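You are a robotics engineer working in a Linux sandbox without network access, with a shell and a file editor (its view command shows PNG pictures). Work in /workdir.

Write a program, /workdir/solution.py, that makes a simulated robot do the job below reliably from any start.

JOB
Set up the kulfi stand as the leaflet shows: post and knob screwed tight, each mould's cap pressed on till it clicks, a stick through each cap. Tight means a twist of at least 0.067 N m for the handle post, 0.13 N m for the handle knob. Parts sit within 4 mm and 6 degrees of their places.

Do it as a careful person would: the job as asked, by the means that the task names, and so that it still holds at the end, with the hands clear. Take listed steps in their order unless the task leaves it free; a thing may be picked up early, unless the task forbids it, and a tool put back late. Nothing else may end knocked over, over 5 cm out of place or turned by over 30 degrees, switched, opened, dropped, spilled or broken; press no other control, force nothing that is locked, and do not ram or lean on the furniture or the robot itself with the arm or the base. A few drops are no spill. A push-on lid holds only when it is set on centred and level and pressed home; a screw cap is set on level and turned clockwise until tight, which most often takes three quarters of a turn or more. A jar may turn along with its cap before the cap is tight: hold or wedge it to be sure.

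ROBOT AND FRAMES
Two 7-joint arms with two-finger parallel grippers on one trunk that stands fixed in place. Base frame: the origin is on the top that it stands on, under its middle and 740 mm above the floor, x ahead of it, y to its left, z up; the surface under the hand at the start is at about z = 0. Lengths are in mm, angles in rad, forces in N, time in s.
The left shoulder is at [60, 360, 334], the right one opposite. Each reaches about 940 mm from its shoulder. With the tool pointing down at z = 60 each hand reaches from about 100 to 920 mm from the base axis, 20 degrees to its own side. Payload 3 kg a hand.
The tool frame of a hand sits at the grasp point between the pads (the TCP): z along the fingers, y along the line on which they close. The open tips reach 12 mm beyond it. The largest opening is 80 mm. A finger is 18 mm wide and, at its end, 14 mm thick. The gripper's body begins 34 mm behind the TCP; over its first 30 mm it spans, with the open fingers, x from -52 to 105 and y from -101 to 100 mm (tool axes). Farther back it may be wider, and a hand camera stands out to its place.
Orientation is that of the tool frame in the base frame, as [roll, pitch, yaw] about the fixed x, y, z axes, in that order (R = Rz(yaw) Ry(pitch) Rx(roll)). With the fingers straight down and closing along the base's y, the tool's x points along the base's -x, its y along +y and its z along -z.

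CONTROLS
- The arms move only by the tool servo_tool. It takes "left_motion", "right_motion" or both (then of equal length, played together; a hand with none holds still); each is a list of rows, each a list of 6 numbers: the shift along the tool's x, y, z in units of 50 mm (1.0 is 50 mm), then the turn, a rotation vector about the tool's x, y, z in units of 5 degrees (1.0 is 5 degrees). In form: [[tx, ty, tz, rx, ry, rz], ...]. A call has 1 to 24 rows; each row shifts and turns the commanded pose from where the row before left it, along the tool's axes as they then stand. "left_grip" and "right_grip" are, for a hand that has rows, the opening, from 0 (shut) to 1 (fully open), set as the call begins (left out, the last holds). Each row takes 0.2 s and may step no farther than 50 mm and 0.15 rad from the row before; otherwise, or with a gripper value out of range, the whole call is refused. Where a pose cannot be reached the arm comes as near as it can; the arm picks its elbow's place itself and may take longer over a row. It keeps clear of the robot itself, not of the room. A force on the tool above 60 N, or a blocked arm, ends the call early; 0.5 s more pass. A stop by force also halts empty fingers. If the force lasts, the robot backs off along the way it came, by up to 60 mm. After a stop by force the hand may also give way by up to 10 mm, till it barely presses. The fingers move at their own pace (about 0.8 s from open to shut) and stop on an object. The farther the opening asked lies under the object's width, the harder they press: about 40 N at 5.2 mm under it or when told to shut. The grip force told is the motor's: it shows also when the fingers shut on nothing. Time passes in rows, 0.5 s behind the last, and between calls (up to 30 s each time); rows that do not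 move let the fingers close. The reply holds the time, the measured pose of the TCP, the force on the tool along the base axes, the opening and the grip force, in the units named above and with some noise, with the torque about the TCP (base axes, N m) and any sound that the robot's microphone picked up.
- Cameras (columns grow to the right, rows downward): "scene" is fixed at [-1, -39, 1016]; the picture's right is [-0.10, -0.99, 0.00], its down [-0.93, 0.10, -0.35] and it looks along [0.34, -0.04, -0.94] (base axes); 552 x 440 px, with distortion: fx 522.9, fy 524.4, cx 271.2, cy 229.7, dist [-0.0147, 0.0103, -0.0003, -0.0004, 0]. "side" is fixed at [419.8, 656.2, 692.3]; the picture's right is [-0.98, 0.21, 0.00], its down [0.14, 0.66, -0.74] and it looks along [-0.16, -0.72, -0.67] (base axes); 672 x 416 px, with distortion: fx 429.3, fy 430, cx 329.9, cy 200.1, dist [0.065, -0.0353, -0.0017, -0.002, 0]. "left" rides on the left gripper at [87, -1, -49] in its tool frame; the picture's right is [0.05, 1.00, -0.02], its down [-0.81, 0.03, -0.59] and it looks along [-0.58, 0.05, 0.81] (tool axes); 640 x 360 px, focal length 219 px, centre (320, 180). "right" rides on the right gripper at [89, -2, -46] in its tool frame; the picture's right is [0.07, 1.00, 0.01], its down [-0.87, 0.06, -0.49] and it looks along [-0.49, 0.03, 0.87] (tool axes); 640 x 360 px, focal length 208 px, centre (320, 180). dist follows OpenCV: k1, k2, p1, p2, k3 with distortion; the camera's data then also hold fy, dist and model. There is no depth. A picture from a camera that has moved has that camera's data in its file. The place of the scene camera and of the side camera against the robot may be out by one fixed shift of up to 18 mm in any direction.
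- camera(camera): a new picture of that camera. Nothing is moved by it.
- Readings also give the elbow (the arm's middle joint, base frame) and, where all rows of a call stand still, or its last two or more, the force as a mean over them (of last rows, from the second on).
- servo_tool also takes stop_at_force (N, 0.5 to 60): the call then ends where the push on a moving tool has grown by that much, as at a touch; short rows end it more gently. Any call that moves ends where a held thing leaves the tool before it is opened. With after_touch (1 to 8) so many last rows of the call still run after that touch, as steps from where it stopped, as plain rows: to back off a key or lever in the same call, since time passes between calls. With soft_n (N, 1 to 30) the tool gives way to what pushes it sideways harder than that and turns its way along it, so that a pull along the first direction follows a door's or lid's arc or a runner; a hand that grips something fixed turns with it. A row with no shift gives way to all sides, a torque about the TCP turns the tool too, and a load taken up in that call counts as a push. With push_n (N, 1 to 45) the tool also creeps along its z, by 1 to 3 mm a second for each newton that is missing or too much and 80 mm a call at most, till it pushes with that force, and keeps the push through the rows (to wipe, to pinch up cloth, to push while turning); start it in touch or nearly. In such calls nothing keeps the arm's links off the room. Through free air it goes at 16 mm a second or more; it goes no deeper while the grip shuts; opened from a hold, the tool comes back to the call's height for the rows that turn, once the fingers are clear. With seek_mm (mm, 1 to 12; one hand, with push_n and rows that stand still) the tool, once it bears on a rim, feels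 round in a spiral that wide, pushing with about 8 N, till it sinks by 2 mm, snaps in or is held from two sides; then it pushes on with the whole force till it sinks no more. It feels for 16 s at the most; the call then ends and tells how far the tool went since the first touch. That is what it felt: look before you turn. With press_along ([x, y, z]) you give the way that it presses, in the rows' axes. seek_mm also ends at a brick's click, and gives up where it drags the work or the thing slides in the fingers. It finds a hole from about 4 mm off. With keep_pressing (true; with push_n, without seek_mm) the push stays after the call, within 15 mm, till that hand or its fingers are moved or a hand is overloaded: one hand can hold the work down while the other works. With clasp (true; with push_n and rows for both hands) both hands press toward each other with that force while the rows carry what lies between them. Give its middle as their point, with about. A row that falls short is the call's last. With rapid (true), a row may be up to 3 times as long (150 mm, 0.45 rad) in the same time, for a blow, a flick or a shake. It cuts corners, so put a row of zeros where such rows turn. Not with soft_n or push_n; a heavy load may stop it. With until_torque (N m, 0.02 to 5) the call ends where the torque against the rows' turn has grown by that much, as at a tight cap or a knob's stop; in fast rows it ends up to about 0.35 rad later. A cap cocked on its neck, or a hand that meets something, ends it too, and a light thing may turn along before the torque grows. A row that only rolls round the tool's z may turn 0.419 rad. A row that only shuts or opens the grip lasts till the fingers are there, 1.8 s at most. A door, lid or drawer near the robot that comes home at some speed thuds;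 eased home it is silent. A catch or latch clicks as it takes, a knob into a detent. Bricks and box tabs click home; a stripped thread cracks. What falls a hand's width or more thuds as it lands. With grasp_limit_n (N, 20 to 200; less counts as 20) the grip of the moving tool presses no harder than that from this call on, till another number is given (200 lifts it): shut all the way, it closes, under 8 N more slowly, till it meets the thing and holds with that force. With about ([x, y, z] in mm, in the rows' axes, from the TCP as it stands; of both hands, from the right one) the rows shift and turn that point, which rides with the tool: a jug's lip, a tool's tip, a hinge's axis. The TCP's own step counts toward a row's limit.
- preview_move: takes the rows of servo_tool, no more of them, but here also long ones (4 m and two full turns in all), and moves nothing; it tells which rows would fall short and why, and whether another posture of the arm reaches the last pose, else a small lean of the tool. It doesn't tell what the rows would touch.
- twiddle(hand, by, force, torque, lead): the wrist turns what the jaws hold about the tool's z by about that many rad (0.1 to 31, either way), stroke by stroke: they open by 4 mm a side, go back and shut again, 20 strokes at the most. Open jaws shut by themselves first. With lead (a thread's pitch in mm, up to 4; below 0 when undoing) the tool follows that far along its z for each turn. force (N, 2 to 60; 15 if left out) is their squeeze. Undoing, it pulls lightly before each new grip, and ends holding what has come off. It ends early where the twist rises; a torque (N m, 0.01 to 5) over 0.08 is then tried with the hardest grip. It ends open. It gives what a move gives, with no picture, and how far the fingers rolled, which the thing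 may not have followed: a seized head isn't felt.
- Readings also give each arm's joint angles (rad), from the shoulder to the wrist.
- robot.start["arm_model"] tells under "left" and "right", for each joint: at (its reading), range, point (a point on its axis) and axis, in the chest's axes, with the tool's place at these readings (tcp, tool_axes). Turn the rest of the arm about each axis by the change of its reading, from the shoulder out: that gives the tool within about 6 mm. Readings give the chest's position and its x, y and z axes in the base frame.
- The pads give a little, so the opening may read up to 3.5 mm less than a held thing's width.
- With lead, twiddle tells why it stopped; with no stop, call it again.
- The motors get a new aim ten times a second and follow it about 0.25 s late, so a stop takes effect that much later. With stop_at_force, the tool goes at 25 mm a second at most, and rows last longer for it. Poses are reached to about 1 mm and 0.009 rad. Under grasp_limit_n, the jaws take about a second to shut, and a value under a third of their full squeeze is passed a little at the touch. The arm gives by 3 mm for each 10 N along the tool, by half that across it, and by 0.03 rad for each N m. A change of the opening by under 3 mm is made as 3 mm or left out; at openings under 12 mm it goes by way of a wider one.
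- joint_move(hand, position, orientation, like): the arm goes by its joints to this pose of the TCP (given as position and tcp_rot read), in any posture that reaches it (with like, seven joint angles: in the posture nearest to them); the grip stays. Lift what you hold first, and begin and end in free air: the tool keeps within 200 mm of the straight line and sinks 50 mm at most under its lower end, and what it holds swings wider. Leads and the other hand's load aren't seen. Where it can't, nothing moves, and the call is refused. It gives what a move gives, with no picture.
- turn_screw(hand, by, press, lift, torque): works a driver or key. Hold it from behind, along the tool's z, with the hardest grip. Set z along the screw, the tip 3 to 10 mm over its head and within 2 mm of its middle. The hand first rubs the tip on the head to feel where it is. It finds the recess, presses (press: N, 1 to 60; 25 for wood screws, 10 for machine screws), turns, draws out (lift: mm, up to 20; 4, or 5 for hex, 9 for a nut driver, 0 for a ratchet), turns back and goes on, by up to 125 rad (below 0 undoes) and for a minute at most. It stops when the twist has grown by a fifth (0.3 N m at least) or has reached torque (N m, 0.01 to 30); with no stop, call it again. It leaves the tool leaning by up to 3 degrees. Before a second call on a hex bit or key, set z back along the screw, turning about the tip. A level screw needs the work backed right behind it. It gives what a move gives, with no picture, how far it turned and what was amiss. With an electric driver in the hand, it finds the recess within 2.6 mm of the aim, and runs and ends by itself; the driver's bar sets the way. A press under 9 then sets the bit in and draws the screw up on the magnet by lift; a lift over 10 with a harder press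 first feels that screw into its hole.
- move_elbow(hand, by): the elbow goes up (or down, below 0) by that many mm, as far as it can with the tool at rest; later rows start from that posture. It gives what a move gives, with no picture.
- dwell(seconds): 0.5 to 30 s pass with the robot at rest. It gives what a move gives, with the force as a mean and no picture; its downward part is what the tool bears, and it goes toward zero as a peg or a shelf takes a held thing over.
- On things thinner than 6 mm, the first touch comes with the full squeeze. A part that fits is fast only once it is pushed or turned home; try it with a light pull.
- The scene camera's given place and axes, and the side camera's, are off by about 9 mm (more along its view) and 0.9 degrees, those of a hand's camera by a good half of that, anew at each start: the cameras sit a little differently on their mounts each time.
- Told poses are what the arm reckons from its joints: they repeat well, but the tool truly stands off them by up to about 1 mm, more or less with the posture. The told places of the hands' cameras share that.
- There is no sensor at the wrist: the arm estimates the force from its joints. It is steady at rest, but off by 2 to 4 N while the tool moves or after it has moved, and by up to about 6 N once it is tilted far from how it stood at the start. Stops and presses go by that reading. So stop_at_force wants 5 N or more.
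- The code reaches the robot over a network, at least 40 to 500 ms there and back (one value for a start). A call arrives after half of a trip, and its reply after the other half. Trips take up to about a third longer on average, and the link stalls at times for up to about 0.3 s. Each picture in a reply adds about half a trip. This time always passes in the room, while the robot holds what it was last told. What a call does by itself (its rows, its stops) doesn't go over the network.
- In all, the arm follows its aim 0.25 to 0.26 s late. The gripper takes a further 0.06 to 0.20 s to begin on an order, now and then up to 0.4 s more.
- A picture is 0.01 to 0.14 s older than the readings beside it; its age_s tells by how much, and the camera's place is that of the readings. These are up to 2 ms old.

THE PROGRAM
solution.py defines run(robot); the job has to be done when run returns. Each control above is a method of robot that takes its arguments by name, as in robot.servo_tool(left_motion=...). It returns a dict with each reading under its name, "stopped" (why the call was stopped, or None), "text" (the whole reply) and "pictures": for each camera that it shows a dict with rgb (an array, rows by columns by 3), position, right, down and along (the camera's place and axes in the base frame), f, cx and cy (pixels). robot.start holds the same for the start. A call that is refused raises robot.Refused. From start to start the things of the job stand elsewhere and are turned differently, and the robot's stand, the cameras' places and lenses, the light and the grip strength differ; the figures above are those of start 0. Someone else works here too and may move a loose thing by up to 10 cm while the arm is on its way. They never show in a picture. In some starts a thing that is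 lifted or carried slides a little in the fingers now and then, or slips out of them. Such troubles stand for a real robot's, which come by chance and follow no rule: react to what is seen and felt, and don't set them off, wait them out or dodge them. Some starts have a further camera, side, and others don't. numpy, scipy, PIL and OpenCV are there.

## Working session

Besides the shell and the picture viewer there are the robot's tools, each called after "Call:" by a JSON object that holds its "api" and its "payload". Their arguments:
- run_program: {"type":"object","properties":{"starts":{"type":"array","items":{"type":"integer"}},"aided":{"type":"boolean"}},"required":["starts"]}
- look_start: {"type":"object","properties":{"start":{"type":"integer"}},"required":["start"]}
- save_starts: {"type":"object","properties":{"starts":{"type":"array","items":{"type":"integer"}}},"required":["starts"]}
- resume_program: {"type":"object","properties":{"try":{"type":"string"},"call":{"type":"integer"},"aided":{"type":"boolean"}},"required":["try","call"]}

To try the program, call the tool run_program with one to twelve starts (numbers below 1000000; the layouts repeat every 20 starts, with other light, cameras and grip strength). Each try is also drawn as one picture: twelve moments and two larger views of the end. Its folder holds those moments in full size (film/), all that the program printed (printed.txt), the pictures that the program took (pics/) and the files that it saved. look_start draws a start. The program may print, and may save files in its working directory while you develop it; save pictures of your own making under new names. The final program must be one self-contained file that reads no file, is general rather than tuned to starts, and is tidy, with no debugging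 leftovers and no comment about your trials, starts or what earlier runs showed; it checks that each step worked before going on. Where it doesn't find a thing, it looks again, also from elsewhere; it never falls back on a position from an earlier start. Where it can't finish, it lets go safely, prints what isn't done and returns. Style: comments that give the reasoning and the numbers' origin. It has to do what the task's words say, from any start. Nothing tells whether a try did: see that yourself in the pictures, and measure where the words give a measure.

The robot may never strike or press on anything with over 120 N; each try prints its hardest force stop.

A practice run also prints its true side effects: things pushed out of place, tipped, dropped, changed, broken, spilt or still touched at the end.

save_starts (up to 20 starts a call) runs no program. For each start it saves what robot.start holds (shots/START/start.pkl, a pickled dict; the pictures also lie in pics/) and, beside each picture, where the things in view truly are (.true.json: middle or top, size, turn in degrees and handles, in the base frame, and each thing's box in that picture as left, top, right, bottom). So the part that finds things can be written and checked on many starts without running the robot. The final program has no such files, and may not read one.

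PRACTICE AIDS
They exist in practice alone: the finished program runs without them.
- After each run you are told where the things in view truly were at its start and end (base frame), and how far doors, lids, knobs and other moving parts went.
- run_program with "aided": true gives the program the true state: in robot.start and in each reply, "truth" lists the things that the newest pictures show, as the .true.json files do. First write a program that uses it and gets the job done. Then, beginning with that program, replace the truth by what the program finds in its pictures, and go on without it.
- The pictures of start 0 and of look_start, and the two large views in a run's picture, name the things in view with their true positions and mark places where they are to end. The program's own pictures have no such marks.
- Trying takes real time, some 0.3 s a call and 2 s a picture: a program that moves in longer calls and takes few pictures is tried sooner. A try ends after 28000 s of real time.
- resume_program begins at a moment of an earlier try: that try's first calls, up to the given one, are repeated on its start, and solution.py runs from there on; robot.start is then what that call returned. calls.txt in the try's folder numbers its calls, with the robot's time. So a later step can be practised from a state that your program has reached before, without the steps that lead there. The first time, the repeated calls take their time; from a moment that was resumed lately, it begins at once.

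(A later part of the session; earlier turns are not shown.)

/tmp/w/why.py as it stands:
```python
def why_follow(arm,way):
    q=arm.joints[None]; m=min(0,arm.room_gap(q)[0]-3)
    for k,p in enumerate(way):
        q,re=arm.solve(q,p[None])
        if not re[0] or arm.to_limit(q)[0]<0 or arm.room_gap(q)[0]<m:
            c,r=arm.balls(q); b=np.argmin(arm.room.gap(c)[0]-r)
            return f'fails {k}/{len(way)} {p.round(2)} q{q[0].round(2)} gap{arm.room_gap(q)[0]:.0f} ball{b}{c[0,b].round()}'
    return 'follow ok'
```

```bash
cd /workdir/dev && head -c 29000 p3_job.py
```

```text
# ---- the job -------------------------------------------------------------------------------

# Heights at the kit's middle size. `grip`: of the TCP over the part's foot. `entry` and `home`:
# of its foot over the counter, where it can first touch the stand and where it belongs.
# `lean` is the one preferred; it takes the hand's body away from the knob.
Handling = namedtuple("Handling", "count grip entry home lean")
HANDLING = {POST: Handling(1, 66, 67, 56, 0.0), KNOB: Handling(1, 21, 142, 132, 0.0),
            MOULD: Handling(6, 82, 56, 8.5, 0.45), CAP: Handling(6, 13, 93.5, 85, 0.45),
            STICK: Handling(6, 120, 103, 12.3, 0.3)}
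Grasp = namedtuple("Grasp", "cost placings posture pose")  # with no posture, the arm is upright
TIGHT = {POST: 0.067, KNOB: 0.13}   # N m, from the task
LOOSE_FIT = {POST: 5.5, KNOB: 3.0}  # how far they slip over their studs before the thread takes
BOARD = 8                           # thickness of the boards that most parts stand on
LEANS = (-0.45, -0.3, -0.15, 0.0, 0.1, 0.2, 0.3, 0.45, 0.6, 0.7, 0.8, 0.9, 1.0)
EYE, SIGHT = np.array([88, 0, -47]), 0.45  # a hand's camera, and the angle from the tool's z of its picture's upper middle
ROLLS = np.linspace(-2.7, 2.7, 15)  # of the forearm, for parts in tight places
# Views (turn from the arm's bearing, lean, distance) so unlike that they show how a camera sits.
CALIBRATION_VIEWS = ((0, 0.6, 210), (1.3, 0.25, 210), (0, 0, 220), (-1.3, 0.35, 210), (-2.5, 0.25, 210), (-1, 0.45, 290))


class Job:
    def __init__(self, robot):
        self.robot, self.room = robot, Room()
        self.arms = self.left, self.right = Arm(robot, "left", self.room), Arm(robot, "right", self.room)
        self.working, self.scale = self.left, np.ones(1)
        self.stand = Part(STAND, np.zeros(3), self.scale)
        self.loose = []    # parts seen on the counter
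        self.fitted = {}   # parts on the stand, by (kind, seat)
        self.plans = {}    # placings already worked out
        self.failures = [] # (arm, place) of attempts to take a part that have failed
        self.searched = {} # how many parts of a kind were missing after the last full search
        self.bumps = []    # columns where the fingers met something that the pictures didn't show
        self.tried = []    # poses chosen for the part at hand; another attempt keeps away from them
        self.placed = None # (arm, seat) of a part that has been set down but not checked yet
        self.undone = [f"{kind.name} {number + 1}" if handling.count > 1 else kind.name
                       for kind, handling in HANDLING.items() for number in range(handling.count)]

    @property
    def counter(self):
        return self.stand.position[2]

    def level(self, height):
        return self.counter + self.scale[0] * height

    def free_seats(self, kind):
        return [seat for seat in range(HANDLING[kind].count) if (kind, seat) not in self.fitted]

    def travel_height(self, arm):
        """Fingertips or load pass 15 over the knob, which at 157 is the highest thing of the kit."""
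        hanging = np.linalg.norm(arm.held.place[:3]) + 3 if arm.held else 0
        return self.level(157) + max(hanging, 18) + 15

    def obstacles(self, but=None):
        parts = [part for part in (self.stand, *self.loose, *self.fitted.values()) if part is not but]
        # The robot keeps its hand about 90 from the axis of an arm's base; a cloth lies in the corner.
        fixed = [[*arm.base[:2], 88, 400] for arm in self.arms] + [[*self.room.place(330, -460)[:2], 100, 60]]
        return [column for part in parts for column in part.columns()] + fixed + Room.MAST + self.bumps

    # ---- looking ---------------------------------------------------------------------------

    def use(self, arm):
        if arm is not self.working:
            self.park(self.working)
            self.working = arm

    def park(self, arm):
        """Takes the whole arm 460 from the stand; nearer, the robot keeps the other hand off it."""
        poses = arm.eased(np.array([[*(arm.base + reach * unit(yaw))[:2], 300, yaw, 0.2] for reach in (300, 440, 580)
                                    for yaw in arm.side * np.arange(-0.6, 1.3, 0.2)]))
        poses = poses[arm.upright(poses)[1] > -2]
        away = np.min([span(arm.base + share * (poses[:, :3] - arm.base) - self.stand.position) + 150 * (1 - share)
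                       for share in (0.33, 0.66, 1)], 0)
        self.reach_any(arm, poses[np.argsort(0.05 * span(poses - arm.pose) - np.minimum(away, 460))])

    def reach_any(self, arm, poses):
        """Goes to the first of the poses that it can; if none will do from here, from the open."""
        for again in (False, True) if len(poses) else ():
            if again:
                arm.cornered = True
                self.get_clear(arm)
            for pose, in spaced([(pose,) for pose in poses], 45):
                try:
                    return arm.travel(pose, self.travel_height(arm), None if arm.held else 80)
                except NoWay:
                    continue
        raise NoWay(f"the {arm.name} arm has no way there")

    def view(self, arm):
        """A picture in which the load, if there is one, is measured and then blanked out."""
        view, part = arm.view(), arm.held
        if part:
            if part.kind in (MOULD, CAP, STICK):
                # Between the pads it can slide along x and z and swing about y.
                fit([view], [part], [(part.place, [2, 0.5, 2, 0.005, 0.03, 0.005])], (10, 4, 2))
            rims = [circle(part.kind.width / 2 + 1.5, height, 12)[0] for height in (-2, part.kind.height)]
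            view.hide(part.at(np.concatenate(rims)))
        return view

    def look(self, arm, point, eye, earlier=(), turns=(-1.6, -0.8, 0, 0.8, 1.6), leans=(0, 0.3, 0.55)):
        """A picture with the point in its upper middle, clear of the fingers, from as near the
        wanted `eye` as the arm can go and not from where `earlier` ones were taken; or None."""
        self.use(arm)
        eyes = grid(eye, 240, 30)
        poses = np.concatenate([np.c_[eyes, arm.bearing(eyes) + arm.side * turn, np.full(len(eyes), lean)]
                                for turn in turns for lean in leans])
        axes = tool_axes(poses)
        poses[:, :3] -= axes @ EYE
        poses[:, 2] = np.maximum(poses[:, 2], self.travel_height(arm))
        eyes = poses[:, :3] + axes @ EYE
        x, y, z = np.einsum("ni,nij->jn", point - eyes, axes)
        down, aside = np.arctan2(-x, z) - SIGHT, y / np.hypot(x, z)
        costs = span(eyes - eye) + 500 * down ** 2 + 100 * aside ** 2
        costs += 15 * np.abs(poses[:, 3] - arm.bearing(poses)) + 10 * np.abs(poses[:, 3] - arm.pose[3])
        for view in earlier:
            costs += 3 * np.maximum(80 - span(eyes - view.eye), 0)
        order = np.argsort(costs)
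        poses = poses[order[(np.abs(down[order]) < 0.35) & (np.abs(aside[order]) < 0.7)]]
        try:
            self.reach_any(arm, poses[arm.upright(poses)[1] > 3])
        except NoWay:
            return None
        return self.view(arm)

    def look_round(self, arm, point, eyes=((-80, 75), (-80, -75), (45, 0))):
        """The eyes lie ahead and left of the point. Sticks stand in a row from left to right,
        and would hide each other from an eye in line with it."""
        views = []
        for ahead, left in eyes:
            view = self.look(arm, point, point * [1, 1, 0] + self.room.axes @ [ahead, left, 290], views)
            views += [view] if view else []
        return views

    def find_stand(self):
        """A wide search ahead of the robot, and a second picture from above what it has found. The
        left hand does it: the right arm starts near the side wall, whose place isn't known yet."""
        start = self.robot.start["pictures"]
        yaw = counter_heading([View(start[name], np.zeros(6)) for name in ("scene", "left", "right")])
        self.room.anchor(np.array([260.0, 0, 0]), yaw)
        for left in (0, 200, -200):
            seen = Part(STAND, [290, left, -5], self.scale)
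            for reach, step, turns, sizes in ((240, 4, 8, 5), (45, 3, 12, 6)):
                view = self.look(self.left, seen.position + 50 * UP, seen.position + 280 * UP) or self.left.view()
                seen = find_empty_stand(view, grid(seen.position, reach, step), np.arange(turns) * np.pi / 3 / turns,
                                        np.linspace(0.9, 1.1, sizes), 0.85 * step)
            if seen.likeness > STAND.least and self.room.gap(seen.position) > 0:
                self.stand.place[:], self.scale[:] = seen.place, seen.scale
                return self.room.anchor(seen.position * [1, 1, 0], yaw)
        raise Trouble("the stand was not found")

    def calibrate(self, arm):
        """A hand's camera sits some 5 mm and half a degree off its told place. Things that stand
        still must stay put whichever way the hand is turned, and that gives the correction."""
        stand, mount_spread = self.stand, [6, 6, 6, 0.01, 0.01, 0.01]
        arm.mount[:] = 0
        hub, views, matches = stand.at(50 * UP), [], []
        for turn, lean, distance in CALIBRATION_VIEWS:
            back = -tool_axes(np.array([0, 0, 0, arm.bearing(hub) + arm.side * turn, lean - SIGHT]))[:, 2]
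            view = self.look(arm, hub, hub + distance * back, turns=[turn], leans=[lean])
            seen = view and find_empty_stand(view, grid(stand.position, 32, 2), stand.place[5] + np.linspace(-0.06, 0.06, 4),
                                             self.scale + np.linspace(-0.06, 0.06, 7), 2)
            if seen and seen.likeness > 0.7 * STAND.least:
                fit([view], [seen], [(seen.place, [3, 3, 10, 0, 0, 0.03])], (3, 2))
                views.append(view)
                matches.append(match(view, seen, 2)._replace(part=stand))
        if len(views) < 4:
            raise Trouble("the stand shows in too few pictures")
        free = [(arm.mount, mount_spread), (stand.place, [20, 20, 10, 0, 0, 0.1]), (self.scale, 0.05)]
        adjust(matches, [(array, array.copy(), spread) for array, spread in free], 2)
        if max(np.median(np.abs(misfit(found))) for found in matches) > 2:
            raise Trouble("the pictures of the stand don't agree")
        # Highlights wander on the stand; the plain edges of moulds and caps make it exact.
        side = self.room.place(0, arm.side * 240) + self.counter * UP
        more = views + self.look_round(arm, side, ((-90, 95), (-90, -95), (80, 0)))
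        self.note(more, side, 480, (MOULD, CAP))
        marks, self.loose = self.loose, []
        fit(more, marks if len(marks) > 3 else marks + [stand], [(arm.mount, mount_spread)]
            + [(part.place, [5, 5, 5, 0.05 * (part.kind is CAP), 0.05 * (part.kind is CAP), 0]) for part in marks], (3, 2, 2))
        fit(views, [stand], free[1:], (4, 2, 2))

    def get_bearings(self):
        self.find_stand()
        self.calibrate(self.right)
        self.calibrate(self.left)

    def wanted(self, kind):
        """How many parts of this kind should still be on the counter."""
        return len(self.free_seats(kind)) - sum(arm.held.kind is kind for arm in self.arms if arm.held)

    def ground(self, middle, reach, step):
        """Places where a part may stand. The leaflet shows printed parts, and the robot has round
        things of its own, so these are left out."""
        feet = grid([*middle[:2], self.counter], reach, step, (0, BOARD))
        taken = [self.stand.columns()[0]] + [[*arm.base[:2], 85, 400] for arm in self.arms]
        return feet[(self.room.gap(feet) > 0) & (gap_to_columns(feet, taken) > 0)]

    def note(self, views, middle, reach, kinds=tuple(HANDLING)):
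        """Renews what is known of the loose parts round this place."""
        for kind in kinds:
            parts = spot(views, kind, self.scale, self.ground(middle, reach, 2.5)) if self.wanted(kind) else []
            for old in (part for part in self.loose if part.kind is kind):
                same = [new for new in parts if span(new.position - old.position) < 12]
                if same and same[0].likeness > 0.85 * old.likeness:
                    continue
                # A poorer sighting doesn't replace a better one, and only a good look shows that it is gone.
                if in_sight(views, old) < 1.9 or still_there(views, old):
                    parts = [part for part in parts if part not in same] + [old]
            parts.sort(key=lambda part: -part.likeness)
            self.loose = [part for part in self.loose if part.kind is not kind] + parts[:self.wanted(kind)]

    def survey(self, arm, middle):
        views = self.look_round(arm, middle)
        if len(views) < 2:
            raise NoWay(f"the {arm.name} hand can't look there")
        self.note(views, middle, 230)
        return views

    def search(self, kind):
        """Looks over the counter, patch by patch, till all parts of this kind are plainly seen."""
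        def missing():
            return self.wanted(kind) - sum(part.kind is kind and part.likeness > kind.least + 0.1 for part in self.loose)
        side = -1 if kind in (CAP, STICK) else 1
        for left in side * np.array([250, 420, 60, -250]):
            for ahead in (-40, -190, 110) if kind in TIGHT else (110, -40, -190):
                if missing() <= min(self.searched.get(kind, 0), max(self.wanted(kind) - 1, 0)):
                    return
                middle = self.room.place(ahead, left) + UP * kind.height / 2
                try:
                    self.survey(self.left if left > 0 else self.right, middle)
                except NoWay:
                    continue
        self.searched[kind] = missing()

    def marks(self):
        """What shows of the stand and of the parts on it."""
        tops = [self.fitted.get((CAP, seat)) or self.fitted.get((MOULD, seat)) for seat in range(6)]
        tops = [part for part in tops if part]
        return tops if len(tops) > 2 else tops + [self.stand]

    def track_stand(self, views):
        """Finds the stand anew, and tells how far its seats have moved."""
        stand, before, place = self.stand, self.stand.at(SEATS), self.stand.place.copy()
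        for reach, step, turns in ((4, 2, range(-30, 30, 2)), (130, 3.5, range(-44, 45, 4))):
            if views and align(views, stand, self.marks(), grid(place[:3], reach, step), place[5] + np.radians(turns)) > 1:
                fit(views, self.marks(), [(stand.place, [3, 3, 0, 0, 0, 0.05])], (4, 2, 2))
                return span(stand.at(SEATS) - before).max()
        stand.place[:] = place
        raise Trouble("the stand is not to be seen")

    def inspect(self, arm, eyes=((-10, 55), (-10, -55))):
        views = self.look_round(arm, self.stand.at(70 * UP), eyes)
        self.track_stand(views)
        return views

    # ---- planning --------------------------------------------------------------------------

    def seat_foot(self, kind, seat):
        """Where the part's foot belongs, in the stand's axes: on the axis of what it goes onto."""
        under = self.fitted.get(({CAP: MOULD, STICK: CAP}.get(kind), seat))
        middle = under.place if under else self.scale * SEATS[seat] * (kind is MOULD)
        return np.array([*middle[:2], self.scale[0] * HANDLING[kind].home])

    def stances(self, arm, point, lean, opening, columns, lift, sweep=0.0, step=7.5):
        """Poses at the point, of every yaw that the arm and the things around allow, and their costs."""
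        turns = np.radians(np.arange(-210, 211, step))
        poses = np.array([[*point, arm.bearing(point) + turn, lean] for turn in turns])
        joints, slack = arm.upright(poses)
        good = slack > 0
        for moved in (shifted(poses, up=lift / 2), shifted(poses, up=lift), shifted(poses, turn=-sweep)):
            if good.any() and (moved != poses).any():
                good[good] = arm.upright(moved[good])[1] > 0
        poses, turns, joints = poses[good], turns[good], joints[good]
        gaps = clearance(poses, opening, columns)
        costs = self.risk(poses, gaps) + 0.5 * np.abs(turns - sweep / 2) + 3 * joints[:, 4] ** 2
        return poses[gaps > 0], costs[gaps > 0]

    def rolled_stances(self, arm, point, lean, opening, columns):
        """The same with the forearm rolled, which is only worth it where all else is awkward; and their joint angles."""
        poses = np.array([[*point, yaw, lean] for yaw in np.radians(np.arange(0, 360, 5))])
        gaps = clearance(poses, opening, columns)
        poses, gaps = (np.repeat(values[gaps > 0], len(ROLLS), 0) for values in (poses, gaps))
        if not len(poses):
            return poses, gaps, []
        joints, slack = arm.rolled(poses, np.resize(ROLLS, len(poses)))
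        poses, good = arm.on_lap(poses, joints), slack > 0
        return poses[good], (self.risk(poses, gaps) + 30 - np.minimum(slack, 20) / 2)[good], joints[good]

    def risk(self, poses, gaps):
        """Room for the hand counts, up to 9 mm of it, and so does being like a pose that has failed."""
        alike = [np.abs((poses - pose) / [20, 20, 40, 0.4, 0.12]).max(1) < 1 for pose in self.tried]
        return 0.5 * np.maximum(9 - gaps, 0) ** 2 + 8 * sum(alike)

    def can_reach(self, arm, pose, opening, columns):
        hover = arm.hover(pose, 30)
        way = np.r_[arm.way_to(hover, self.travel_height(arm)), line(hover, pose, 12)]
        return clearance(way, opening, columns).min() > 0 and arm.can_follow(way) and arm.robot_can_follow(way)

    def placings(self, arm, kind, lean):
        """(cost, seat, pose) for setting such a part on the stand, the cheapest first."""
        key = arm, kind, lean, len(self.loose), len(self.fitted), len(self.tried), self.stand.place.tobytes()
        if key in self.plans:
            return self.plans[key]
        options, width = [], self.scale[0] * kind.width
        for seat in self.free_seats(kind):
            foot = self.stand.position + self.stand.axes @ self.seat_foot(kind, seat)
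            poses, costs = self.stances(arm, foot + self.grip_height(kind, lean) * UP, lean, release_opening(width),
                                        self.obstacles(), self.level(165) - foot[2], 0.9 * (kind in TIGHT))
            options += [(cost, seat, pose) for cost, pose in zip(costs, poses)]
        self.plans[key] = cheapest_first(options)
        return self.plans[key]

    def choose_seat(self, arm, kind, options):
        """Of the seats that are fairly easy to serve, the one nearest the arm's base comes first:
        it leaves the fewest stances, and its neighbours would take some of those away."""
        def urgency(option):
            return option[0] + 0.08 * span(option[2][:3] - arm.base)
        for _, seat, pose in spaced(sorted(options, key=urgency)):
            if self.can_reach(arm, pose, release_opening(self.scale[0] * kind.width), self.obstacles()):
                return seat, pose
        return None

    def highest_grip(self, kind, lean):
        """The fingertips have to reach 7 down the part's wall."""
        return self.scale[0] * kind.high - 7 + 12 * np.cos(lean) + 9 * abs(np.sin(lean))

    def grip_height(self, kind, lean):
        """At least so high that the fingertips stay 2 over the part's foot, and the rest of the hand 4."""
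        x, z = hand_rods(0).T[:2]
        return max(self.scale[0] * HANDLING[kind].grip, np.max(z * np.cos(lean) - x * np.sin(lean) + np.where(z > -30, 2, 4)))

    def grasps(self, arm, part, columns, views=(), rolled=False):
        """Unlike ways to take the part, the cheapest first. The placings that follow keep its lean."""
        options, low, opening = [], part.kind in (KNOB, CAP), part.width + 12
        if rolled and not low:
            return options
        for lean in (lean for lean in LEANS if self.grip_height(part.kind, lean) < self.highest_grip(part.kind, lean)):
            point = part.position + self.grip_height(part.kind, lean) * part.axes[:, 2]
            if rolled:
                poses, costs, postures = self.rolled_stances(arm, point, lean, opening, columns)
            else:
                # Low parts lie between tall ones, so their yaws are tried finely; tall ones stand in sockets.
                poses, costs = self.stances(arm, point, lean, opening, columns, 0 if low else 28, step=2.5 if low else 7.5)
                postures = [None] * len(poses)
            if len(poses):
                placings = self.placings(arm, part.kind, lean)
                costs += 0.7 * placings[0][0] if placings else 45
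                costs += 6 * abs(lean - HANDLING[part.kind].lean) + 80 * np.abs(tool_axes(poses)[:, :, 1] @ part.axes[:, 2])
                if low and views:
                    costs += 25 * darkness_beside(views, part, poses[:, 3])
                options += [Grasp(cost, placings, posture, pose) for cost, posture, pose in zip(costs, postures, poses)]
        return spaced(cheapest_first(options))

    def choose_part(self, kind):
        """The arm and the part for it. The most awkward part goes first, while there are seats to
        choose from; one that has failed goes last."""
        choices = []
        for part in (part for part in self.loose if part.kind is kind):
            failed = [arm for arm, place in self.failures if span(place - part.position) < 8]
            ways, columns = [], self.obstacles(but=part)
            for arm in sorted(self.arms, key=lambda arm: span(part.position - arm.base) + 150 * (arm is not self.working)):
                if not ways or ways[0][0] > 20:
                    grasps = self.grasps(arm, part, columns) or self.grasps(arm, part, columns, rolled=True)
                    ways += [(grasp.cost + 12 * failed.count(arm) + 8 * len(ways), arm) for grasp in grasps[:1]]
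            if ways:
                cost, arm = cheapest_first(ways)[0]
                choices.append((100 * (len(failed) // 2) + 5 * (arm is not self.working) - cost, arm, part))
        if not choices:
            raise Trouble(f"no {kind.name} was found that a hand can get at")
        return cheapest_first(choices)[0][1:]

    def way_in(self, arm, grasp, opening, columns):
        """(joint angles to swing through, pose to start from) for a rolled posture, () for an upright
        one, and None if the arm can't get there."""
        if grasp.posture is None:
            return () if self.can_reach(arm, grasp.pose, opening, columns) else None
        top, joints = arm.lift(grasp.posture, grasp.pose, columns, opening)
        found = top[2] > grasp.pose[2] + 25 and arm.way_out(joints, self.obstacles(), self.travel_height(arm))
        return (found[0][::-1], found[1]) if found and self.can_reach(arm, found[1], opening, columns) else None

    def choose_grasp(self, arm, part, views):
        """The best pose to take the part that also suits a free seat, and the way in; or None."""
        columns = self.obstacles(but=part)
        for kind in SOCKETS if part.kind in (KNOB, CAP) else ():
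            sockets = spot(views, kind, self.scale, grid([*part.position[:2], self.level(BOARD)], 140, 2.5))
            columns += [socket.columns()[0] for socket in sockets if span(socket.position - part.position) > part.width / 2 + 3]

        def candidates():
            upright = self.grasps(arm, part, columns, views)
            easy = [grasp for grasp in upright if grasp.cost < 30]
            yield from easy
            yield from cheapest_first(upright[len(easy):] + self.grasps(arm, part, columns, views, rolled=True))

        unfit = set()
        for grasp in candidates():
            if grasp.pose[4] not in unfit and (way := self.way_in(arm, grasp, part.width + 12, columns)) is not None:
                if self.choose_seat(arm, part.kind, grasp.placings):
                    return grasp.pose, way
                unfit.add(grasp.pose[4])
        if not unfit:
            raise NoWay(f"the {arm.name} hand can't get at a {part.kind.name}")
        return None

    # ---- handling --------------------------------------------------------------------------

    def nearest(self, kind, point):
        parts = [part for part in self.loose if part.kind is kind and span(part.position - point) < 60]
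        if not parts:
            raise Trouble(f"a {kind.name} is no longer where it was")
        return min(parts, key=lambda part: span(part.position - point))

    def take(self, kind):
        """Picks up a part of this kind, once the tall things that stand round it are known."""
        self.search(STICK if kind in (CAP, STICK) else MOULD)
        self.search(kind)
        arm, part = self.choose_part(kind)
        self.failures.append((arm, part.position))
        views = self.survey(arm, part.at(UP * kind.height / 2))
        part = self.nearest(kind, part.position)
        pose, way = self.choose_grasp(arm, part, views) or self.turn_stand(arm, kind)
        self.tried.append(pose)
        expected, lift = part.position, part.at(UP * kind.height)[2] - pose[2] + 22
        hover = shifted(pose, up=lift) if way else arm.hover(pose, lift)
        arm.travel(way[1] if way else hover, self.travel_height(arm), part.width + 12)
        if way:
            if not (arm.swing(way[0]) and arm.robot_can_follow(line(arm.pose, pose, 10))):
                raise NoWay(f"the {arm.name} arm can't roll its forearm there")
            arm.move(hover, 10, rest=1)

        # A last look from just above it: someone may have moved it while the hand was on its way.
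        view = arm.view()
        if not still_there([view], part):
            raise Trouble(f"a {kind.name} is no longer where it was")
        refine(views + [view], part)
        pose, hover = shifted([pose, hover], part.position - expected)
        arm.settle(hover)
        if arm.feel(np.r_[line(arm.aim, pose, 6), [pose]]) and \
                arm.pose[2] > min(pose[2] + 6, part.position[2] + self.highest_grip(kind, pose[4])):
            self.bumps += [[*(arm.position + side * arm.axes[:, 1] * (arm.opening / 2 + 7))[:2], 7, arm.pose[2] - 8]
                           for side in (-1, 1)]
            raise Trouble(f"the hand met something beside a {kind.name}")
        arm.grip(0)
        if not holds(arm, part.width):
            raise Trouble(f"the grip missed a {kind.name}")
        self.loose.remove(part)
        arm.held, arm.source, self.bumps = part.held_by(arm), arm.pose, []
        # The flat pads centre the part between them and square it to their faces.
        arm.held.place[1] = 0
        arm.held.rest_axes = tool_axes(np.array([0, 0, 0, 0, upright_lean(arm.held)])).T
        arm.move(hover if kind in (KNOB, CAP) else shifted(arm.pose, up=28), 12)
        return arm

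    def get_clear(self, arm):
        arm.break_out(self.obstacles(), self.travel_height(arm))
        arm.rise(self.travel_height(arm))

    def bring(self, arm, again):
        """Carries the load to just over a free seat; returns the seat and the pose that seats it."""
        part, kind = arm.held, arm.held.kind
        self.get_clear(arm)
        # A hand that leans far sees too little of the stand as it comes down, so it looks first.
        look_first = again or upright_lean(part) > 0.75
        if look_first:
            self.inspect(arm)
        seat, pose = self.choose_seat(arm, kind, self.placings(arm, kind, upright_lean(part))) or self.turn_stand(arm, kind)
        self.tried.append(pose)

        def seated():
            home = np.array([0, 0, 0, pose[3], upright_lean(part)])
            foot = self.stand.position + self.stand.axes @ self.seat_foot(kind, seat)
            return shifted(home, foot - tool_axes(home) @ part.place[:3])

        def check():
            view, known = self.view(arm), self.stand.place.copy()
            if not look_first and self.track_stand([view]) > 3:
                raise Trouble("the stand has been moved")
            if self.stand in self.marks():
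                # One slanting picture of the bare, shiny stand is worth less than two from above.
                self.stand.place[:] = known

        high = shifted(seated(), up=self.level(163) - self.level(HANDLING[kind].home))
        arm.travel(high, self.travel_height(arm))
        arm.straighten()
        check()
        over = self.scale[0] * (HANDLING[kind].entry - HANDLING[kind].home)
        arm.move(shifted(seated(), up=over + 14), 25, rest=1)
        check()
        arm.settle(shifted(seated(), up=over + 8))
        return seat, seated()

    def lower(self, arm, home, beyond):
        """Goes down till something bears, the last 6 mm slowly; tells how far over `home` that was."""
        slow = shifted(home, up=6)
        way = line(slow, shifted(home, up=-beyond), 2)
        if not arm.feel(np.r_[line(arm.aim, slow, 5), way] if arm.aim[2] > slow[2] else way):
            raise Trouble("the hand met nothing where the stand should be")
        return arm.pose[2] - home[2]

    def let_go(self, arm):
        """Opens only a little, for the nei
```

```bash
cd /workdir/dev && tail -c +29001 p3_job.py
```

```text
ghbours stand close, and draws straight up."""
        arm.grip(release_opening(arm.opening))
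        arm.held = None
        arm.move(shifted(arm.pose, up=45), 15)

    def start_thread(self, arm, home):
        """Slips post or knob over its stud and gives it a first turn, so that it stays there."""
        kind = arm.held.kind
        stud_top = self.scale[0] * (HANDLING[kind].entry - HANDLING[kind].home)
        slipped = shifted(home, up=stud_top - self.scale[0] * LOOSE_FIT[kind])
        enough, heights = 0.6 * LOOSE_FIT[kind], []
        sideways = tool_axes(home)[:, 1]
        for shift in [0, 5 * sideways, 0, *(2 * unit(np.arange(6) * np.pi / 3))]:
            if heights:
                arm.move(shifted(arm.pose, up=10))
                arm.settle(shifted(slipped, shift, up=arm.pose[2] - slipped[2]))
            heights.append(self.lower(arm, shifted(slipped, shift), 16))
            # If it has slid in the fingers, a touch beside the hole tells where the stud's top is.
            if heights[-1] < (LOOSE_FIT[kind] if len(heights) < 3 else heights[1]) - enough:
                arm.move(shifted(arm.pose, up=-2, turn=-0.9), turn=0.08, pressing=True)
                arm.move(shifted(arm.aim, up=2))
                return self.let_go(arm)
        raise Trouble(f"the {kind.name} did not find its stud")

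    def press_home(self, arm):
        """Pushes on till the cap clicks, which may take 42 N. Each mm of the arm's give adds about
        3 N; it also gives to the side, which the aim makes up for."""
        touch, rest = arm.pose, arm.push
        while arm.push - rest < 46 and touch[2] - arm.aim[2] < 24:
            step = 4 if arm.push - rest < 30 else 2
            arm.move(shifted(arm.aim, (touch - arm.pose)[:3] * [1, 1, 0], up=-step), 2, rest=2, pressing=True)
            if "snap" in arm.heard:
                break
        arm.move(shifted(touch, up=min(arm.pose[2] - touch[2], 0)), 4)

    def press_cap(self, arm, home):
        arm.heard = ""
        if self.lower(arm, home, 14) > 7:
            raise Trouble("a cap met the mould's rim")
        self.press_home(arm)
        self.let_go(arm)
        # For a cap too stiff for the pads' friction, the shut fingertips push on its boss.
        boss = shifted(home, up=self.level(HANDLING[CAP].home + CAP.height) + self.grip_height(CAP, home[4]) - 2 - home[2])
        for _ in range(2):
            if "snap" not in arm.heard:
                arm.settle(shifted(boss, up=20))
                arm.grip(0)
                self.lower(arm, boss, 10)
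                self.press_home(arm)
                arm.move(shifted(boss, up=30), 8)
        if "snap" not in arm.heard:
            print("A cap was pressed with over 42 N, but no click was heard.")

    def place(self, kind):
        """Takes a part of this kind, unless a hand still holds one, and sets it on the stand."""
        holder = next((arm for arm in self.arms if arm.held), None)
        arm = holder or self.take(kind)
        seat, home = self.bring(arm, bool(holder))
        self.placed = arm, seat
        if kind in TIGHT:
            self.start_thread(arm, home)
        elif kind is CAP:
            self.press_cap(arm, home)
        elif self.lower(arm, home, 16) > 6:
            raise Trouble(f"a {kind.name} did not go in")
        else:
            self.let_go(arm)

    def confirm(self, kind, arm, seat):
        """Sees that the part sits where it belongs; if it doesn't show, from other sides as well."""
        foot = self.seat_foot(kind, seat)
        for eyes in (((-10, 55), (-10, -55)), ((70, 40), (-80, 0), (50, -60))):
            part = self.fitted[kind, seat] = Part(STICK_END if kind is STICK else kind, foot, self.scale, self.stand)
            views = self.inspect(arm, eyes)
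            if kind in TIGHT:
                return self.tighten(kind)
            refine(views, part, 2)
            if part.likeness > 0.7 * part.kind.least and np.linalg.norm(part.place[:3] - foot) < 6:
                return True
        return False

    def add(self, kind):
        """Puts one more part of this kind on the stand; a new attempt goes on where the last one ended."""
        if not self.placed or self.placed[0].held:
            self.place(kind)
        seat, confirmed = self.placed[1], self.confirm(kind, *self.placed)
        self.placed = None
        if not confirmed:
            del self.fitted[kind, seat]
            raise Trouble(f"a {kind.name} is not in its place")
        self.tried = []
        self.undone.pop(0)

    # ---- screwing --------------------------------------------------------------------------

    def over_handle(self, kind):
        """Brings a free hand, open and upright, round post or knob. Returns the arm, the pose from
        which it can turn farthest clockwise, and how far that is."""
        for arm in sorted((arm for arm in self.arms if not arm.held), key=lambda arm: arm is not self.working):
            point = self.stand.at(UP * (HANDLING[kind].home + HANDLING[kind].grip + 2))
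            yaws = self.stances(arm, point, 0.0, 50, self.obstacles(self.fitted[kind, 0]), 60)[0][:, 3]
            yaws = max(np.split(yaws, np.flatnonzero(np.diff(yaws) > 0.2) + 1), key=len)[1:-1]
            if len(yaws) < 12:
                continue
            if arm is not self.working:
                self.inspect(arm)
            pose = np.array([*self.stand.position[:2], point[2], yaws[-1], 0])
            arm.travel(shifted(pose, up=50), self.travel_height(arm), self.scale[0] * kind.width + 16)
            arm.settle(shifted(pose, up=45))
            if arm.feel(np.r_[line(arm.aim, pose, 6), [pose]]):
                raise Trouble(f"the fingers met the {kind.name}")
            for stroke in np.arange(min(yaws[-1] - yaws[0], 4.7), 0.6, -0.6):
                if arm.robot_can_follow(line(pose, shifted(pose, up=-8, turn=-stroke), turn=0.2)):
                    arm.settle(pose, pressing=False)
                    arm.aim, arm.aim_axes = pose, tool_axes(pose)
                    return arm, pose, stroke
            arm.move(shifted(pose, up=50))
        raise NoWay(f"no hand can turn the {kind.name}")

    def tighten(self, kind):
        """Screws the part down in strokes; False if it isn't on its stud. Left alone the stand spins
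        along at under 0.1 N m, so the hand also presses it on the counter: 6 mm of the arm's give
        are 15 N, which hold about 0.4 N m. That it slips beyond this spares the thread."""
        arm, pose, stroke = self.over_handle(kind)
        width, depth, turned = self.scale[0] * kind.width, 6, 0.0

        def turn(by, pace, **stop):
            """One stroke. The twist read after letting go is the reading's own offset."""
            arm.grip(0, pressing=True)
            if not holds(arm, width):
                raise Trouble(f"the grip missed the {kind.name}")
            arm.move(shifted(pose, up=-depth), 4, pressing=True)
            stopped = arm.move(shifted(pose, up=-depth, turn=-by), turn=pace, pressing=True, **stop)
            twist, yaw = arm.twist, arm.aim[3]
            arm.move(shifted(arm.aim, up=pose[2] - arm.aim[2]), 8, pressing=True)
            arm.grip(width + 12, pressing=True)
            twist -= arm.twist
            arm.move(np.array([*pose[:3], yaw, 0]), pressing=True)
            arm.move(pose, turn=0.38, pressing=True)
            return stopped, twist, pose[3] - yaw

        def is_tight():
            """Short, slow strokes. One twist is read to about 0.07 N m, so each has to exceed what is
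            asked, and together they have to do so by four times that."""
            excess = 0.0
            while excess < 0.3:
                over = turn(0.3, 0.03)[1] - TIGHT[kind]
                if over < 0.02:
                    return False
                excess += over
            return True

        arm.grip(0, pressing=True)
        if arm.opening < width / 2:
            return False
        # Either thread takes about seven turns at the most.
        while turned < 12 * 2 * np.pi:
            stopped, twist, by = turn(stroke, 0.2, until_torque=0.3)
            turned += max(by, 2)
            if stopped or twist > 0.15:
                if is_tight():
                    arm.move(shifted(pose, up=50))
                    self.inspect(arm)
                    return True
                depth = min(depth + 1.5, 12)
            if abs(arm.joints[2]) > 0.8:
                # The elbow has crept sideways with the strokes.
                arm.move(shifted(pose, up=50))
                self.get_clear(arm)
                arm, pose, stroke = self.over_handle(kind)
        raise Trouble(f"the {kind.name} does not get tight")

    def turn_stand(self, server, kind):
        """Turns the stand by its knob till a free seat is on the far side from that arm, where
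        every lean suits it, and ends the attempt. Clockwise keeps the knob tight."""
        if kind not in TIGHT:
            seats = heading(self.stand.at(SEATS[self.free_seats(kind)]) - self.stand.position)
            angle = np.min((seats - server.bearing(self.stand.position) - 0.5) % (2 * np.pi)) + 0.5
            arm, pose, stroke = self.over_handle(KNOB)
            turned = shifted(pose, turn=-min(stroke, angle))
            arm.grip(0, pressing=True)
            arm.move(turned, turn=0.1, rest=1, pressing=True)
            self.stand.place[5] += turned[3] - pose[3]
            self.let_go(arm)
            self.inspect(arm)
        raise Trouble("no free seat was within reach")

    # ---- the whole -------------------------------------------------------------------------

    def recover(self):
        """Gets the working hand up into free air, with its load if it still has it."""
        arm = self.working
        arm.relax()
        if arm.held and not holds(arm, arm.held.width):
            arm.held = None
        if not arm.held and arm.squeeze > 5:
            arm.grip(release_opening(arm.opening))
        self.get_clear(arm)

    def persist(self, step, *arguments, attempts=10):
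        """Tries the step till it works; False if it doesn't."""
        for attempt in range(attempts):
            try:
                if attempt:
                    self.recover()
                step(*arguments)
                return True
            except (Trouble, self.robot.Refused) as trouble:
                print(f"Setback: {trouble}")
                self.working.cornered |= isinstance(trouble, NoWay)
        return False

    def assemble(self):
        """The leaflet's steps in its order."""
        return self.persist(self.get_bearings, attempts=4) and \
            all(self.persist(self.add, kind) for kind, handling in HANDLING.items() for _ in range(handling.count))

    def withdraw(self):
        """Sets what a hand still holds back where it came from, and takes the hands away."""
        for arm in self.arms:
            if arm.held:
                self.use(arm)
                arm.travel(arm.hover(arm.source, 30), self.travel_height(arm))
                arm.feel(line(arm.aim, shifted(arm.source, up=-3), 5))
                self.let_go(arm)
        self.park(self.working)


def release_opening(width):
    """Under 12 mm the gripper opens by way of a wider opening."""
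    return max(width + 6, 14)


def holds(arm, width):
    """The pads give, so the opening reads up to 3.5 under a thing's width."""
    return max(width - 5, 1.5) < arm.opening < width + 3


def still_there(views, part):
    return likeness(views, part, grid(part.position, 2, 1)).max() > 0.7 * part.kind.least


def upright_lean(held):
    """The lean at which the hand holds this load upright."""
    axis = held.holder.axes.T @ held.axes[:, 2]
    return np.arctan2(axis[0], -axis[2])


def spaced(options, apart=20, most=24):
    """The first options (..., pose) that aren't nearly the same as one before them."""
    kept = []
    for option in options:
        if all(np.abs((option[-1] - other[-1]) / [apart, apart, apart, 0.2, 0.05]).max() > 1 for other in kept):
            kept.append(option)
            if len(kept) == most:
                break
    return kept


def darkness_beside(views, part, yaws):
    """How much darker than the rest of its surroundings it is where the fingers would come down.
    What is in their way down there is dark: the edge of a board or base plate, an empty socket."""
    def ground(yaws):
        patch = np.array([[x, y * (part.width / 2 + out)] for x in (-12, 0, 12) for y in (-1, 1) for out in (7, 15, 22)])
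        points = part.position + patch[:, :1] * unit(yaws)[:, None] + patch[:, 1:] * unit(yaws + np.pi / 2)[:, None]
        colours = np.ma.masked_invalid([view.colour(view.pixels(points)) for view in views])
        return colours.mean(0).filled(colours.mean())
    pale = np.percentile(ground(np.arange(12) * np.pi / 12), 75, axis=(0, 1))
    return np.clip(2.5 * (0.85 - (ground(yaws) / pale).min(-1)), 0, 1).mean(1)


def run(robot):
    job = Job(robot)
    if not job.assemble():
        print("Not done:", ", ".join(job.undone))
        job.persist(job.recover, attempts=2)
    job.persist(job.withdraw, attempts=3)
```

```bash
cd /workdir/dev && cat build && cat hook.py hooks.txt && cat /tmp/w/ed.py && cat tr && cat /tmp/w/plan3.py && cat /tmp/w/prep.py
```

```text
#!/bin/bash
# build [final]
cd /workdir/dev; cat p1_motion.py p2_vision.py p3_job.py > /tmp/w/lib.py
if [ "$1" = final ]; then cp /tmp/w/lib.py ../solution.py; else
{ cat /tmp/w/lib.py; echo; echo "_HOOKS = r'''"; cat hooks.txt; echo "'''"; cat hook.py; } > ../solution.py; fi
python3 -m py_compile ../solution.py && (python3 -m pyflakes /tmp/w/lib.py 2>/dev/null; wc -l /tmp/w/lib.py)
rm -rf ../__pycache__


# ======== development hook ========
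import pickle, time, traceback, functools
np.set_printoptions(precision=2, suppress=True, linewidth=220)
_LOG = open('log.txt', 'w'); _S = dict(clock=0, n=0, truth=[], rec=[], job=None, depth=0)
def log(*a): print(f"[{_S['n']} {_S['clock']:.0f}s]", *a, file=_LOG, flush=True)
class _Spy:
    def __init__(s, robot): s._r = robot; s.start = robot.start; s.Refused = robot.Refused; _S['rec'].append(('start', {}, robot.start))
    def __getattr__(s, name):
        f = getattr(s._r, name)
        def call(**k):
            try: d = f(**k)
            except s.Refused as e:
                _S['rec'].append((name, k, str(e))); log('REFUSED', name, e); raise
            _S['n'] += 1; _S['clock'] = d.get('clock', _S['clock'])
            if d.get('truth'): _S['truth'] = d['truth']
            e = dict(d)
            if e.get('pictures'): e['pictures'] = {c: dict(p, rgb=cv2.imencode('.png', p['rgb'], [cv2.IMWRITE_PNG_COMPRESSION, 1])[1] if _KEEP else None) for c, p in e['pictures'].items()}
            _S['rec'].append((name, k, e))
            if d.get('stopped'): log('   stopped:', str(d['stopped'])[:110])
            if d.get('heard'): log('   heard:', d['heard'])
            return d
        return call
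_KEEP = False
def _short(x):
    if isinstance(x, Arm): return x.name
    if isinstance(x, Kind): return x.name
    if isinstance(x, Part): return f'{x.kind.name}{x.position}'
    if isinstance(x, View): return 'V'
    if isinstance(x, list) and len(x) > 8: return '..'
    if isinstance(x, (list, tuple)): return '(' + ','.join(_short(y) for y in x[:4]) + ')'
    if isinstance(x, np.ndarray) and x.ndim > 1: return str(x[-1])
    if isinstance(x, float): return f'{x:.2f}'
    return str(x)
def _wrap(cls, name, before=False, after=None):
    f = getattr(cls, name)
    @functools.wraps(f)
    def g(self, *a, **k):
        if before: log('>', name, *map(_short, a))
        try: r = f(self, *a, **k)
        except Trouble as e:
            if not hasattr(e, 'told'):
                e.told = 1; log('!! TROUBLE', e, 'in', '/'.join(fr.name for fr in traceback.extract_tb(e.__traceback__) if fr.name != 'g'))
            raise
        if after: log('<', name, *map(_short, a), '=', after(self, r, *a))
        return r
    setattr(cls, name, g)
_NAMES = {'stand': 'kulfi stand', 'mould': 'kulfi mould', 'stick': 'kulfi stick', 'post': 'handle post', 'knob': 'handle knob', 'cap': 'kulfi mould cap'}
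def _err(part):
    c = part.at(UP * (33.5 if part.kind is STAND else part.kind.height / 2))
    T = [t for t in _S['truth'] if t['name'] == _NAMES[part.kind.name] and span(c - t['centre']) < 30]
    return '' if not T else 'err' + str((c - min(T, key=lambda t: span(c - t['centre']))['centre']).round(1))
def _loose(job):
    return ' | '.join(f'{k.name} ' + ' '.join(f'({p.position[0]:.0f},{p.position[1]:.0f},{p.position[2]:.0f}:{p.likeness:.2f})' for p in job.loose if p.kind is k) for k in HANDLING if any(p.kind is k for p in job.loose))
exec(_HOOKS)
_run = run
def run(robot):
    t = time.time()
    try: _run(_Spy(robot))
    except Exception: log(traceback.format_exc()); raise
    finally:
        log('END real', round(time.time() - t), 'cpu', round(time.process_time()), 'pics', sum(r[0] == 'camera' for r in _S['rec']))
        pickle.dump(_S['rec'], open('rec.pkl', 'wb'))
_res = lambda s, r, *a: _short(r)
_wrap(Job, 'find_stand', 1, lambda s, r: f'{s.stand.place} {s.scale} {_err(s.stand)} room {np.degrees(heading(s.room.axes[:, 0])):.0f}')
_wrap(Job, 'calibrate', 1, lambda s, r, a: f'{a.mount * [1, 1, 1, 57, 57, 57]} {s.stand.place} {s.scale[0]:.3f} {_err(s.stand)}\n     {_loose(s)}')
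_wrap(Job, 'add', 1)
_wrap(Job, 'confirm', 0, lambda s, r, k, a, n: f'{s.fitted[k, n].likeness:.2f} off {s.fitted[k, n].place[:3] - s.seat_foot(k, n)} {_err(s.fitted[k, n])} {r}')
_wrap(Job, 'survey', 0, lambda s, r, *a: f'{len(r)} ' + _loose(s))
_wrap(Job, 'choose_part', 0, _res)
_wrap(Job, 'take', 0, lambda s, r, *a: f'open {r.opening:.1f} w {r.held.width:.1f} held {r.held.place}')
_wrap(Job, 'nearest', 0, lambda s, r, *a: f'{r.place} {r.likeness:.2f} {_err(r)}')
_wrap(Job, 'choose_grasp', 0, lambda s, r, *a: f'{r[0]} {"ROLLED " + str(r[1][0][-1]) if r[1] else ""}' if r else 'None')
_wrap(Job, 'bring', 0, lambda s, r, a, g: f'{_short(r)} held {a.held.place * [1, 1, 1, 57, 57, 57]}')
_wrap(Job, 'track_stand', 0, lambda s, r, a: f'{r:.2f} {s.stand.place[[0, 1, 2, 5]] * [1, 1, 1, 57.3]} {_err(s.stand)}')
for _n in ('lower', 'over_handle'): _wrap(Job, _n, 0, _res)
for _n in ('tighten', 'turn_stand', 'recover', 'withdraw'): _wrap(Job, _n, 1)
_wrap(Job, 'press_home', 1)
_wrap(Arm, 'way_out', 0, lambda s, r, *a: f'{s.name} {r and len(r[0])}')
_wrap(Arm, 'swing', 0, lambda s, r, w: f'{r} {s.joints}')
_play = Arm.play
def _checked_play(arm, poses, *a, **k):
    q = arm.joints[None]
    for p in poses: q = arm.solve(q, p[None])[0]
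    r = _play(arm, poses, *a, **k)
    if not r and np.abs(q[0] - arm.joints).max() > 0.12: log('   joints off', arm.name, poses[-1], q[0], arm.joints)
    return r
Arm.play = _checked_play
_rcf = Arm.robot_can_follow
def _told_rcf(arm, poses):
    r = _rcf(arm, poses)
    if not r: log('   robot says no', arm.name, poses[-1], str(_S['rec'][-1][2] if isinstance(_S['rec'][-1][2], str) else _S['rec'][-1][2]['text']).split('short:')[-1].replace(', ', ',')[:150])
    return r
Arm.robot_can_follow = _told_rcf
import re
def sub(f, a, b):
    s = open(f).read(); assert s.count(a) == 1, (f, s.count(a), a[:70]); open(f, 'w').write(s.replace(a, b))
def put(f, name, new, indent='    '):
    """replace a whole function"""
    s = open(f).read(); m = re.search(rf'^{indent}def {name}\(.*?(?=\n+(?:{indent}(?:def |# ----|@)|\S)|\n*\Z)', s, re.S | re.M); assert m, name
    new = new.strip('\n')
    open(f, 'w').write(s[:m.start()] + new + s[m.end():] if new else s[:m.start()] + s[m.end():].lstrip('\n'))
P1, P2, P3 = ('/workdir/dev/' + n for n in ('p1_motion.py', 'p2_vision.py', 'p3_job.py'))
#!/bin/bash
# tr RUNPREFIX [pattern] [cols]
for D in /workdir/runs/$1*; do echo "== $(basename $D) $(tail -1 $D/log.txt)"; grep -E "${2:-TROUBLE|joints off|says no|REFUSED|thud|push_cap|turn_stand}" $D/log.txt | sed 's/  */ /g; s/\[ /[/g; s/ \]/]/g' | cut -c1-${3:-170} | awk '{k=$3$4$5$6$7$8; if (c[k]++<2) print}' | head -${4:-12}; done
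from plan import *
import pickle
CAPS=pickle.load(open('/workdir/dev/caps.pkl','rb')); L=pickle.load(open('/workdir/dev/layouts.pkl','rb'))
CAPS[3].append(np.array([130.,-560]))
class V:
    def __init__(s,arm): s.eye=arm.position+arm.axes@M.EYE
M.Job.view=lambda s,arm: V(arm); M.spot=lambda *a: []; M.Job.note=lambda *a: None; M.Job.track_stand=lambda *a: 0; M.darkness_beside=lambda *a: 0
import os; exec(open('/tmp/w/why.py').read())
if os.environ.get('WHY'):
    cr=M.Job.can_reach; pl=M.Arm.play; seen=set()
    def can_reach(j,arm,pose,op,cols):
        r=cr(j,arm,pose,op,cols)
        if not r and (key:=(arm.name,tuple(pose[:2].round(-1)),pose[4])) not in seen:
            seen.add(key); h=arm.hover(pose,30); way=np.r_[arm.way_to(h,j.travel_height(arm)),M.line(h,pose,12)]; c=M.clearance(way,op,cols)
            print('  ',arm.name,pose,'clear',c.min().round(1),way[c.argmin()],why_follow(arm,way))
        return r
    def play(arm,poses,*a,**k):
        if not arm.can_follow(poses): print('PLAY',arm.name,why_follow(arm,poses))
        return pl(arm,poses,*a,**k)
    M.Job.can_reach=can_reach; M.Arm.play=play
for n in map(int,sys.argv[1:]):
    j=setup(n); s=j.scale[0]; t=time.time(); out=[]
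    j.loose=[M.Part(K[u['name']],np.r_[u['centre'][:2],j.counter+(8 if u['kind'] in ('stick','mould','post') else 0)],j.scale) for u in L[n] if u['kind'] not in ('stand','cap')]+[M.Part(M.CAP,np.r_[c,j.counter+8],j.scale) for c in CAPS[n]]
    for kind in M.HANDLING:
        tries=0
        while j.free_seats(kind) and any(p.kind is kind for p in j.loose):
            try:
                arm,p=j.choose_part(kind); j.failures.append((arm,p.position)); views=j.survey(arm,p.at(M.UP*kind.height/2)); pose,way=j.choose_grasp(arm,p,views) or j.turn_stand(arm,kind)
                g=M.clearance([pose],p.width+12,j.obstacles(p))[0]
                arm.travel(way[1] if way else arm.hover(pose,30),j.travel_height(arm))
                if way: out.append(f'ROLLED {kind.name} {p.position[:2].round()} {way[0][-1]} {np.abs(arm.joints-way[0][0]).max():.2f}'); arm.swing(way[0])
                arm.move(pose,10); j.loose.remove(p); arm.held=p.held_by(arm); arm.move(M.shifted(pose,up=25) if way else arm.hover(pose,28),12)
                seat,home=j.bring(arm,False); g2=M.clearance([home],p.width+6,j.obstacles())[0]; arm.held=None; j.tried=[]
                j.fitted[kind,seat]=M.Part(kind,j.seat_foot(kind,seat),j.scale,j.stand); nv=len(j.inspect(arm)); tries=0
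                if kind in M.TIGHT or g<6 or g2<2.5 or len(views)<3 or nv<2: out.append(f'{kind.name} {arm.name[0]} {pose[4]} g{g:.0f}/{g2:.0f} v{len(views)}{nv}')
                if kind in M.TIGHT: a,pose,st=j.over_handle(kind); a.move(M.shifted(pose,up=50)); out.append(f'T{a.name[0]}{st:.1f}')
            except M.Trouble as e:
                import traceback; out.append(f'!{e} {[f.name for f in traceback.extract_tb(e.__traceback__)][1:3]}{e.__traceback__.tb_lineno}'); tries+=1
                for a in j.arms: a.held=None
                if tries>2: break
    print(n,round(time.time()-t),'; '.join(out),flush=True)
import sys; sys.argv=sys.argv[:1]
exec(open('plan3.py').read())
def prep(n,upto):
    j=setup(n)
    j.loose=[M.Part(K[u['name']],np.r_[u['centre'][:2],j.counter+(8 if u['kind'] in ('stick','mould','post') else 0)],j.scale) for u in L[n] if u['kind'] not in ('stand','cap')]+[M.Part(M.CAP,np.r_[c,j.counter+8],j.scale) for c in CAPS[n]]
    for kind in M.HANDLING:
        if kind is upto: break
        j.loose=[p for p in j.loose if p.kind is not kind]
        for s in j.free_seats(kind): j.fitted[kind,s]=M.Part(kind,j.seat_foot(kind,s),j.scale,j.stand)
    return j
if __name__=='__main__':
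  for n,kind in ((11,M.CAP),(15,M.KNOB)):
    j=prep(n,kind); print(n,j.stand.place,j.scale)
    for p in j.loose:
        if p.kind is kind:
            for arm in j.arms:
                for ro in (0,1):
                    g=j.grasps(arm,p,j.obstacles(p),rolled=ro)
                    if g and (n==15 or g[0].cost>15): print(p.position,arm.name,ro,len(g),*[f'\n     {x.cost:.0f} {x.pose[3:]} pl{len(x.placings)} {x.posture} '+(str(arm.lift(x.posture,x.pose)[0][2]-x.pose[2]) if ro else '') for x in g[:3]])
```

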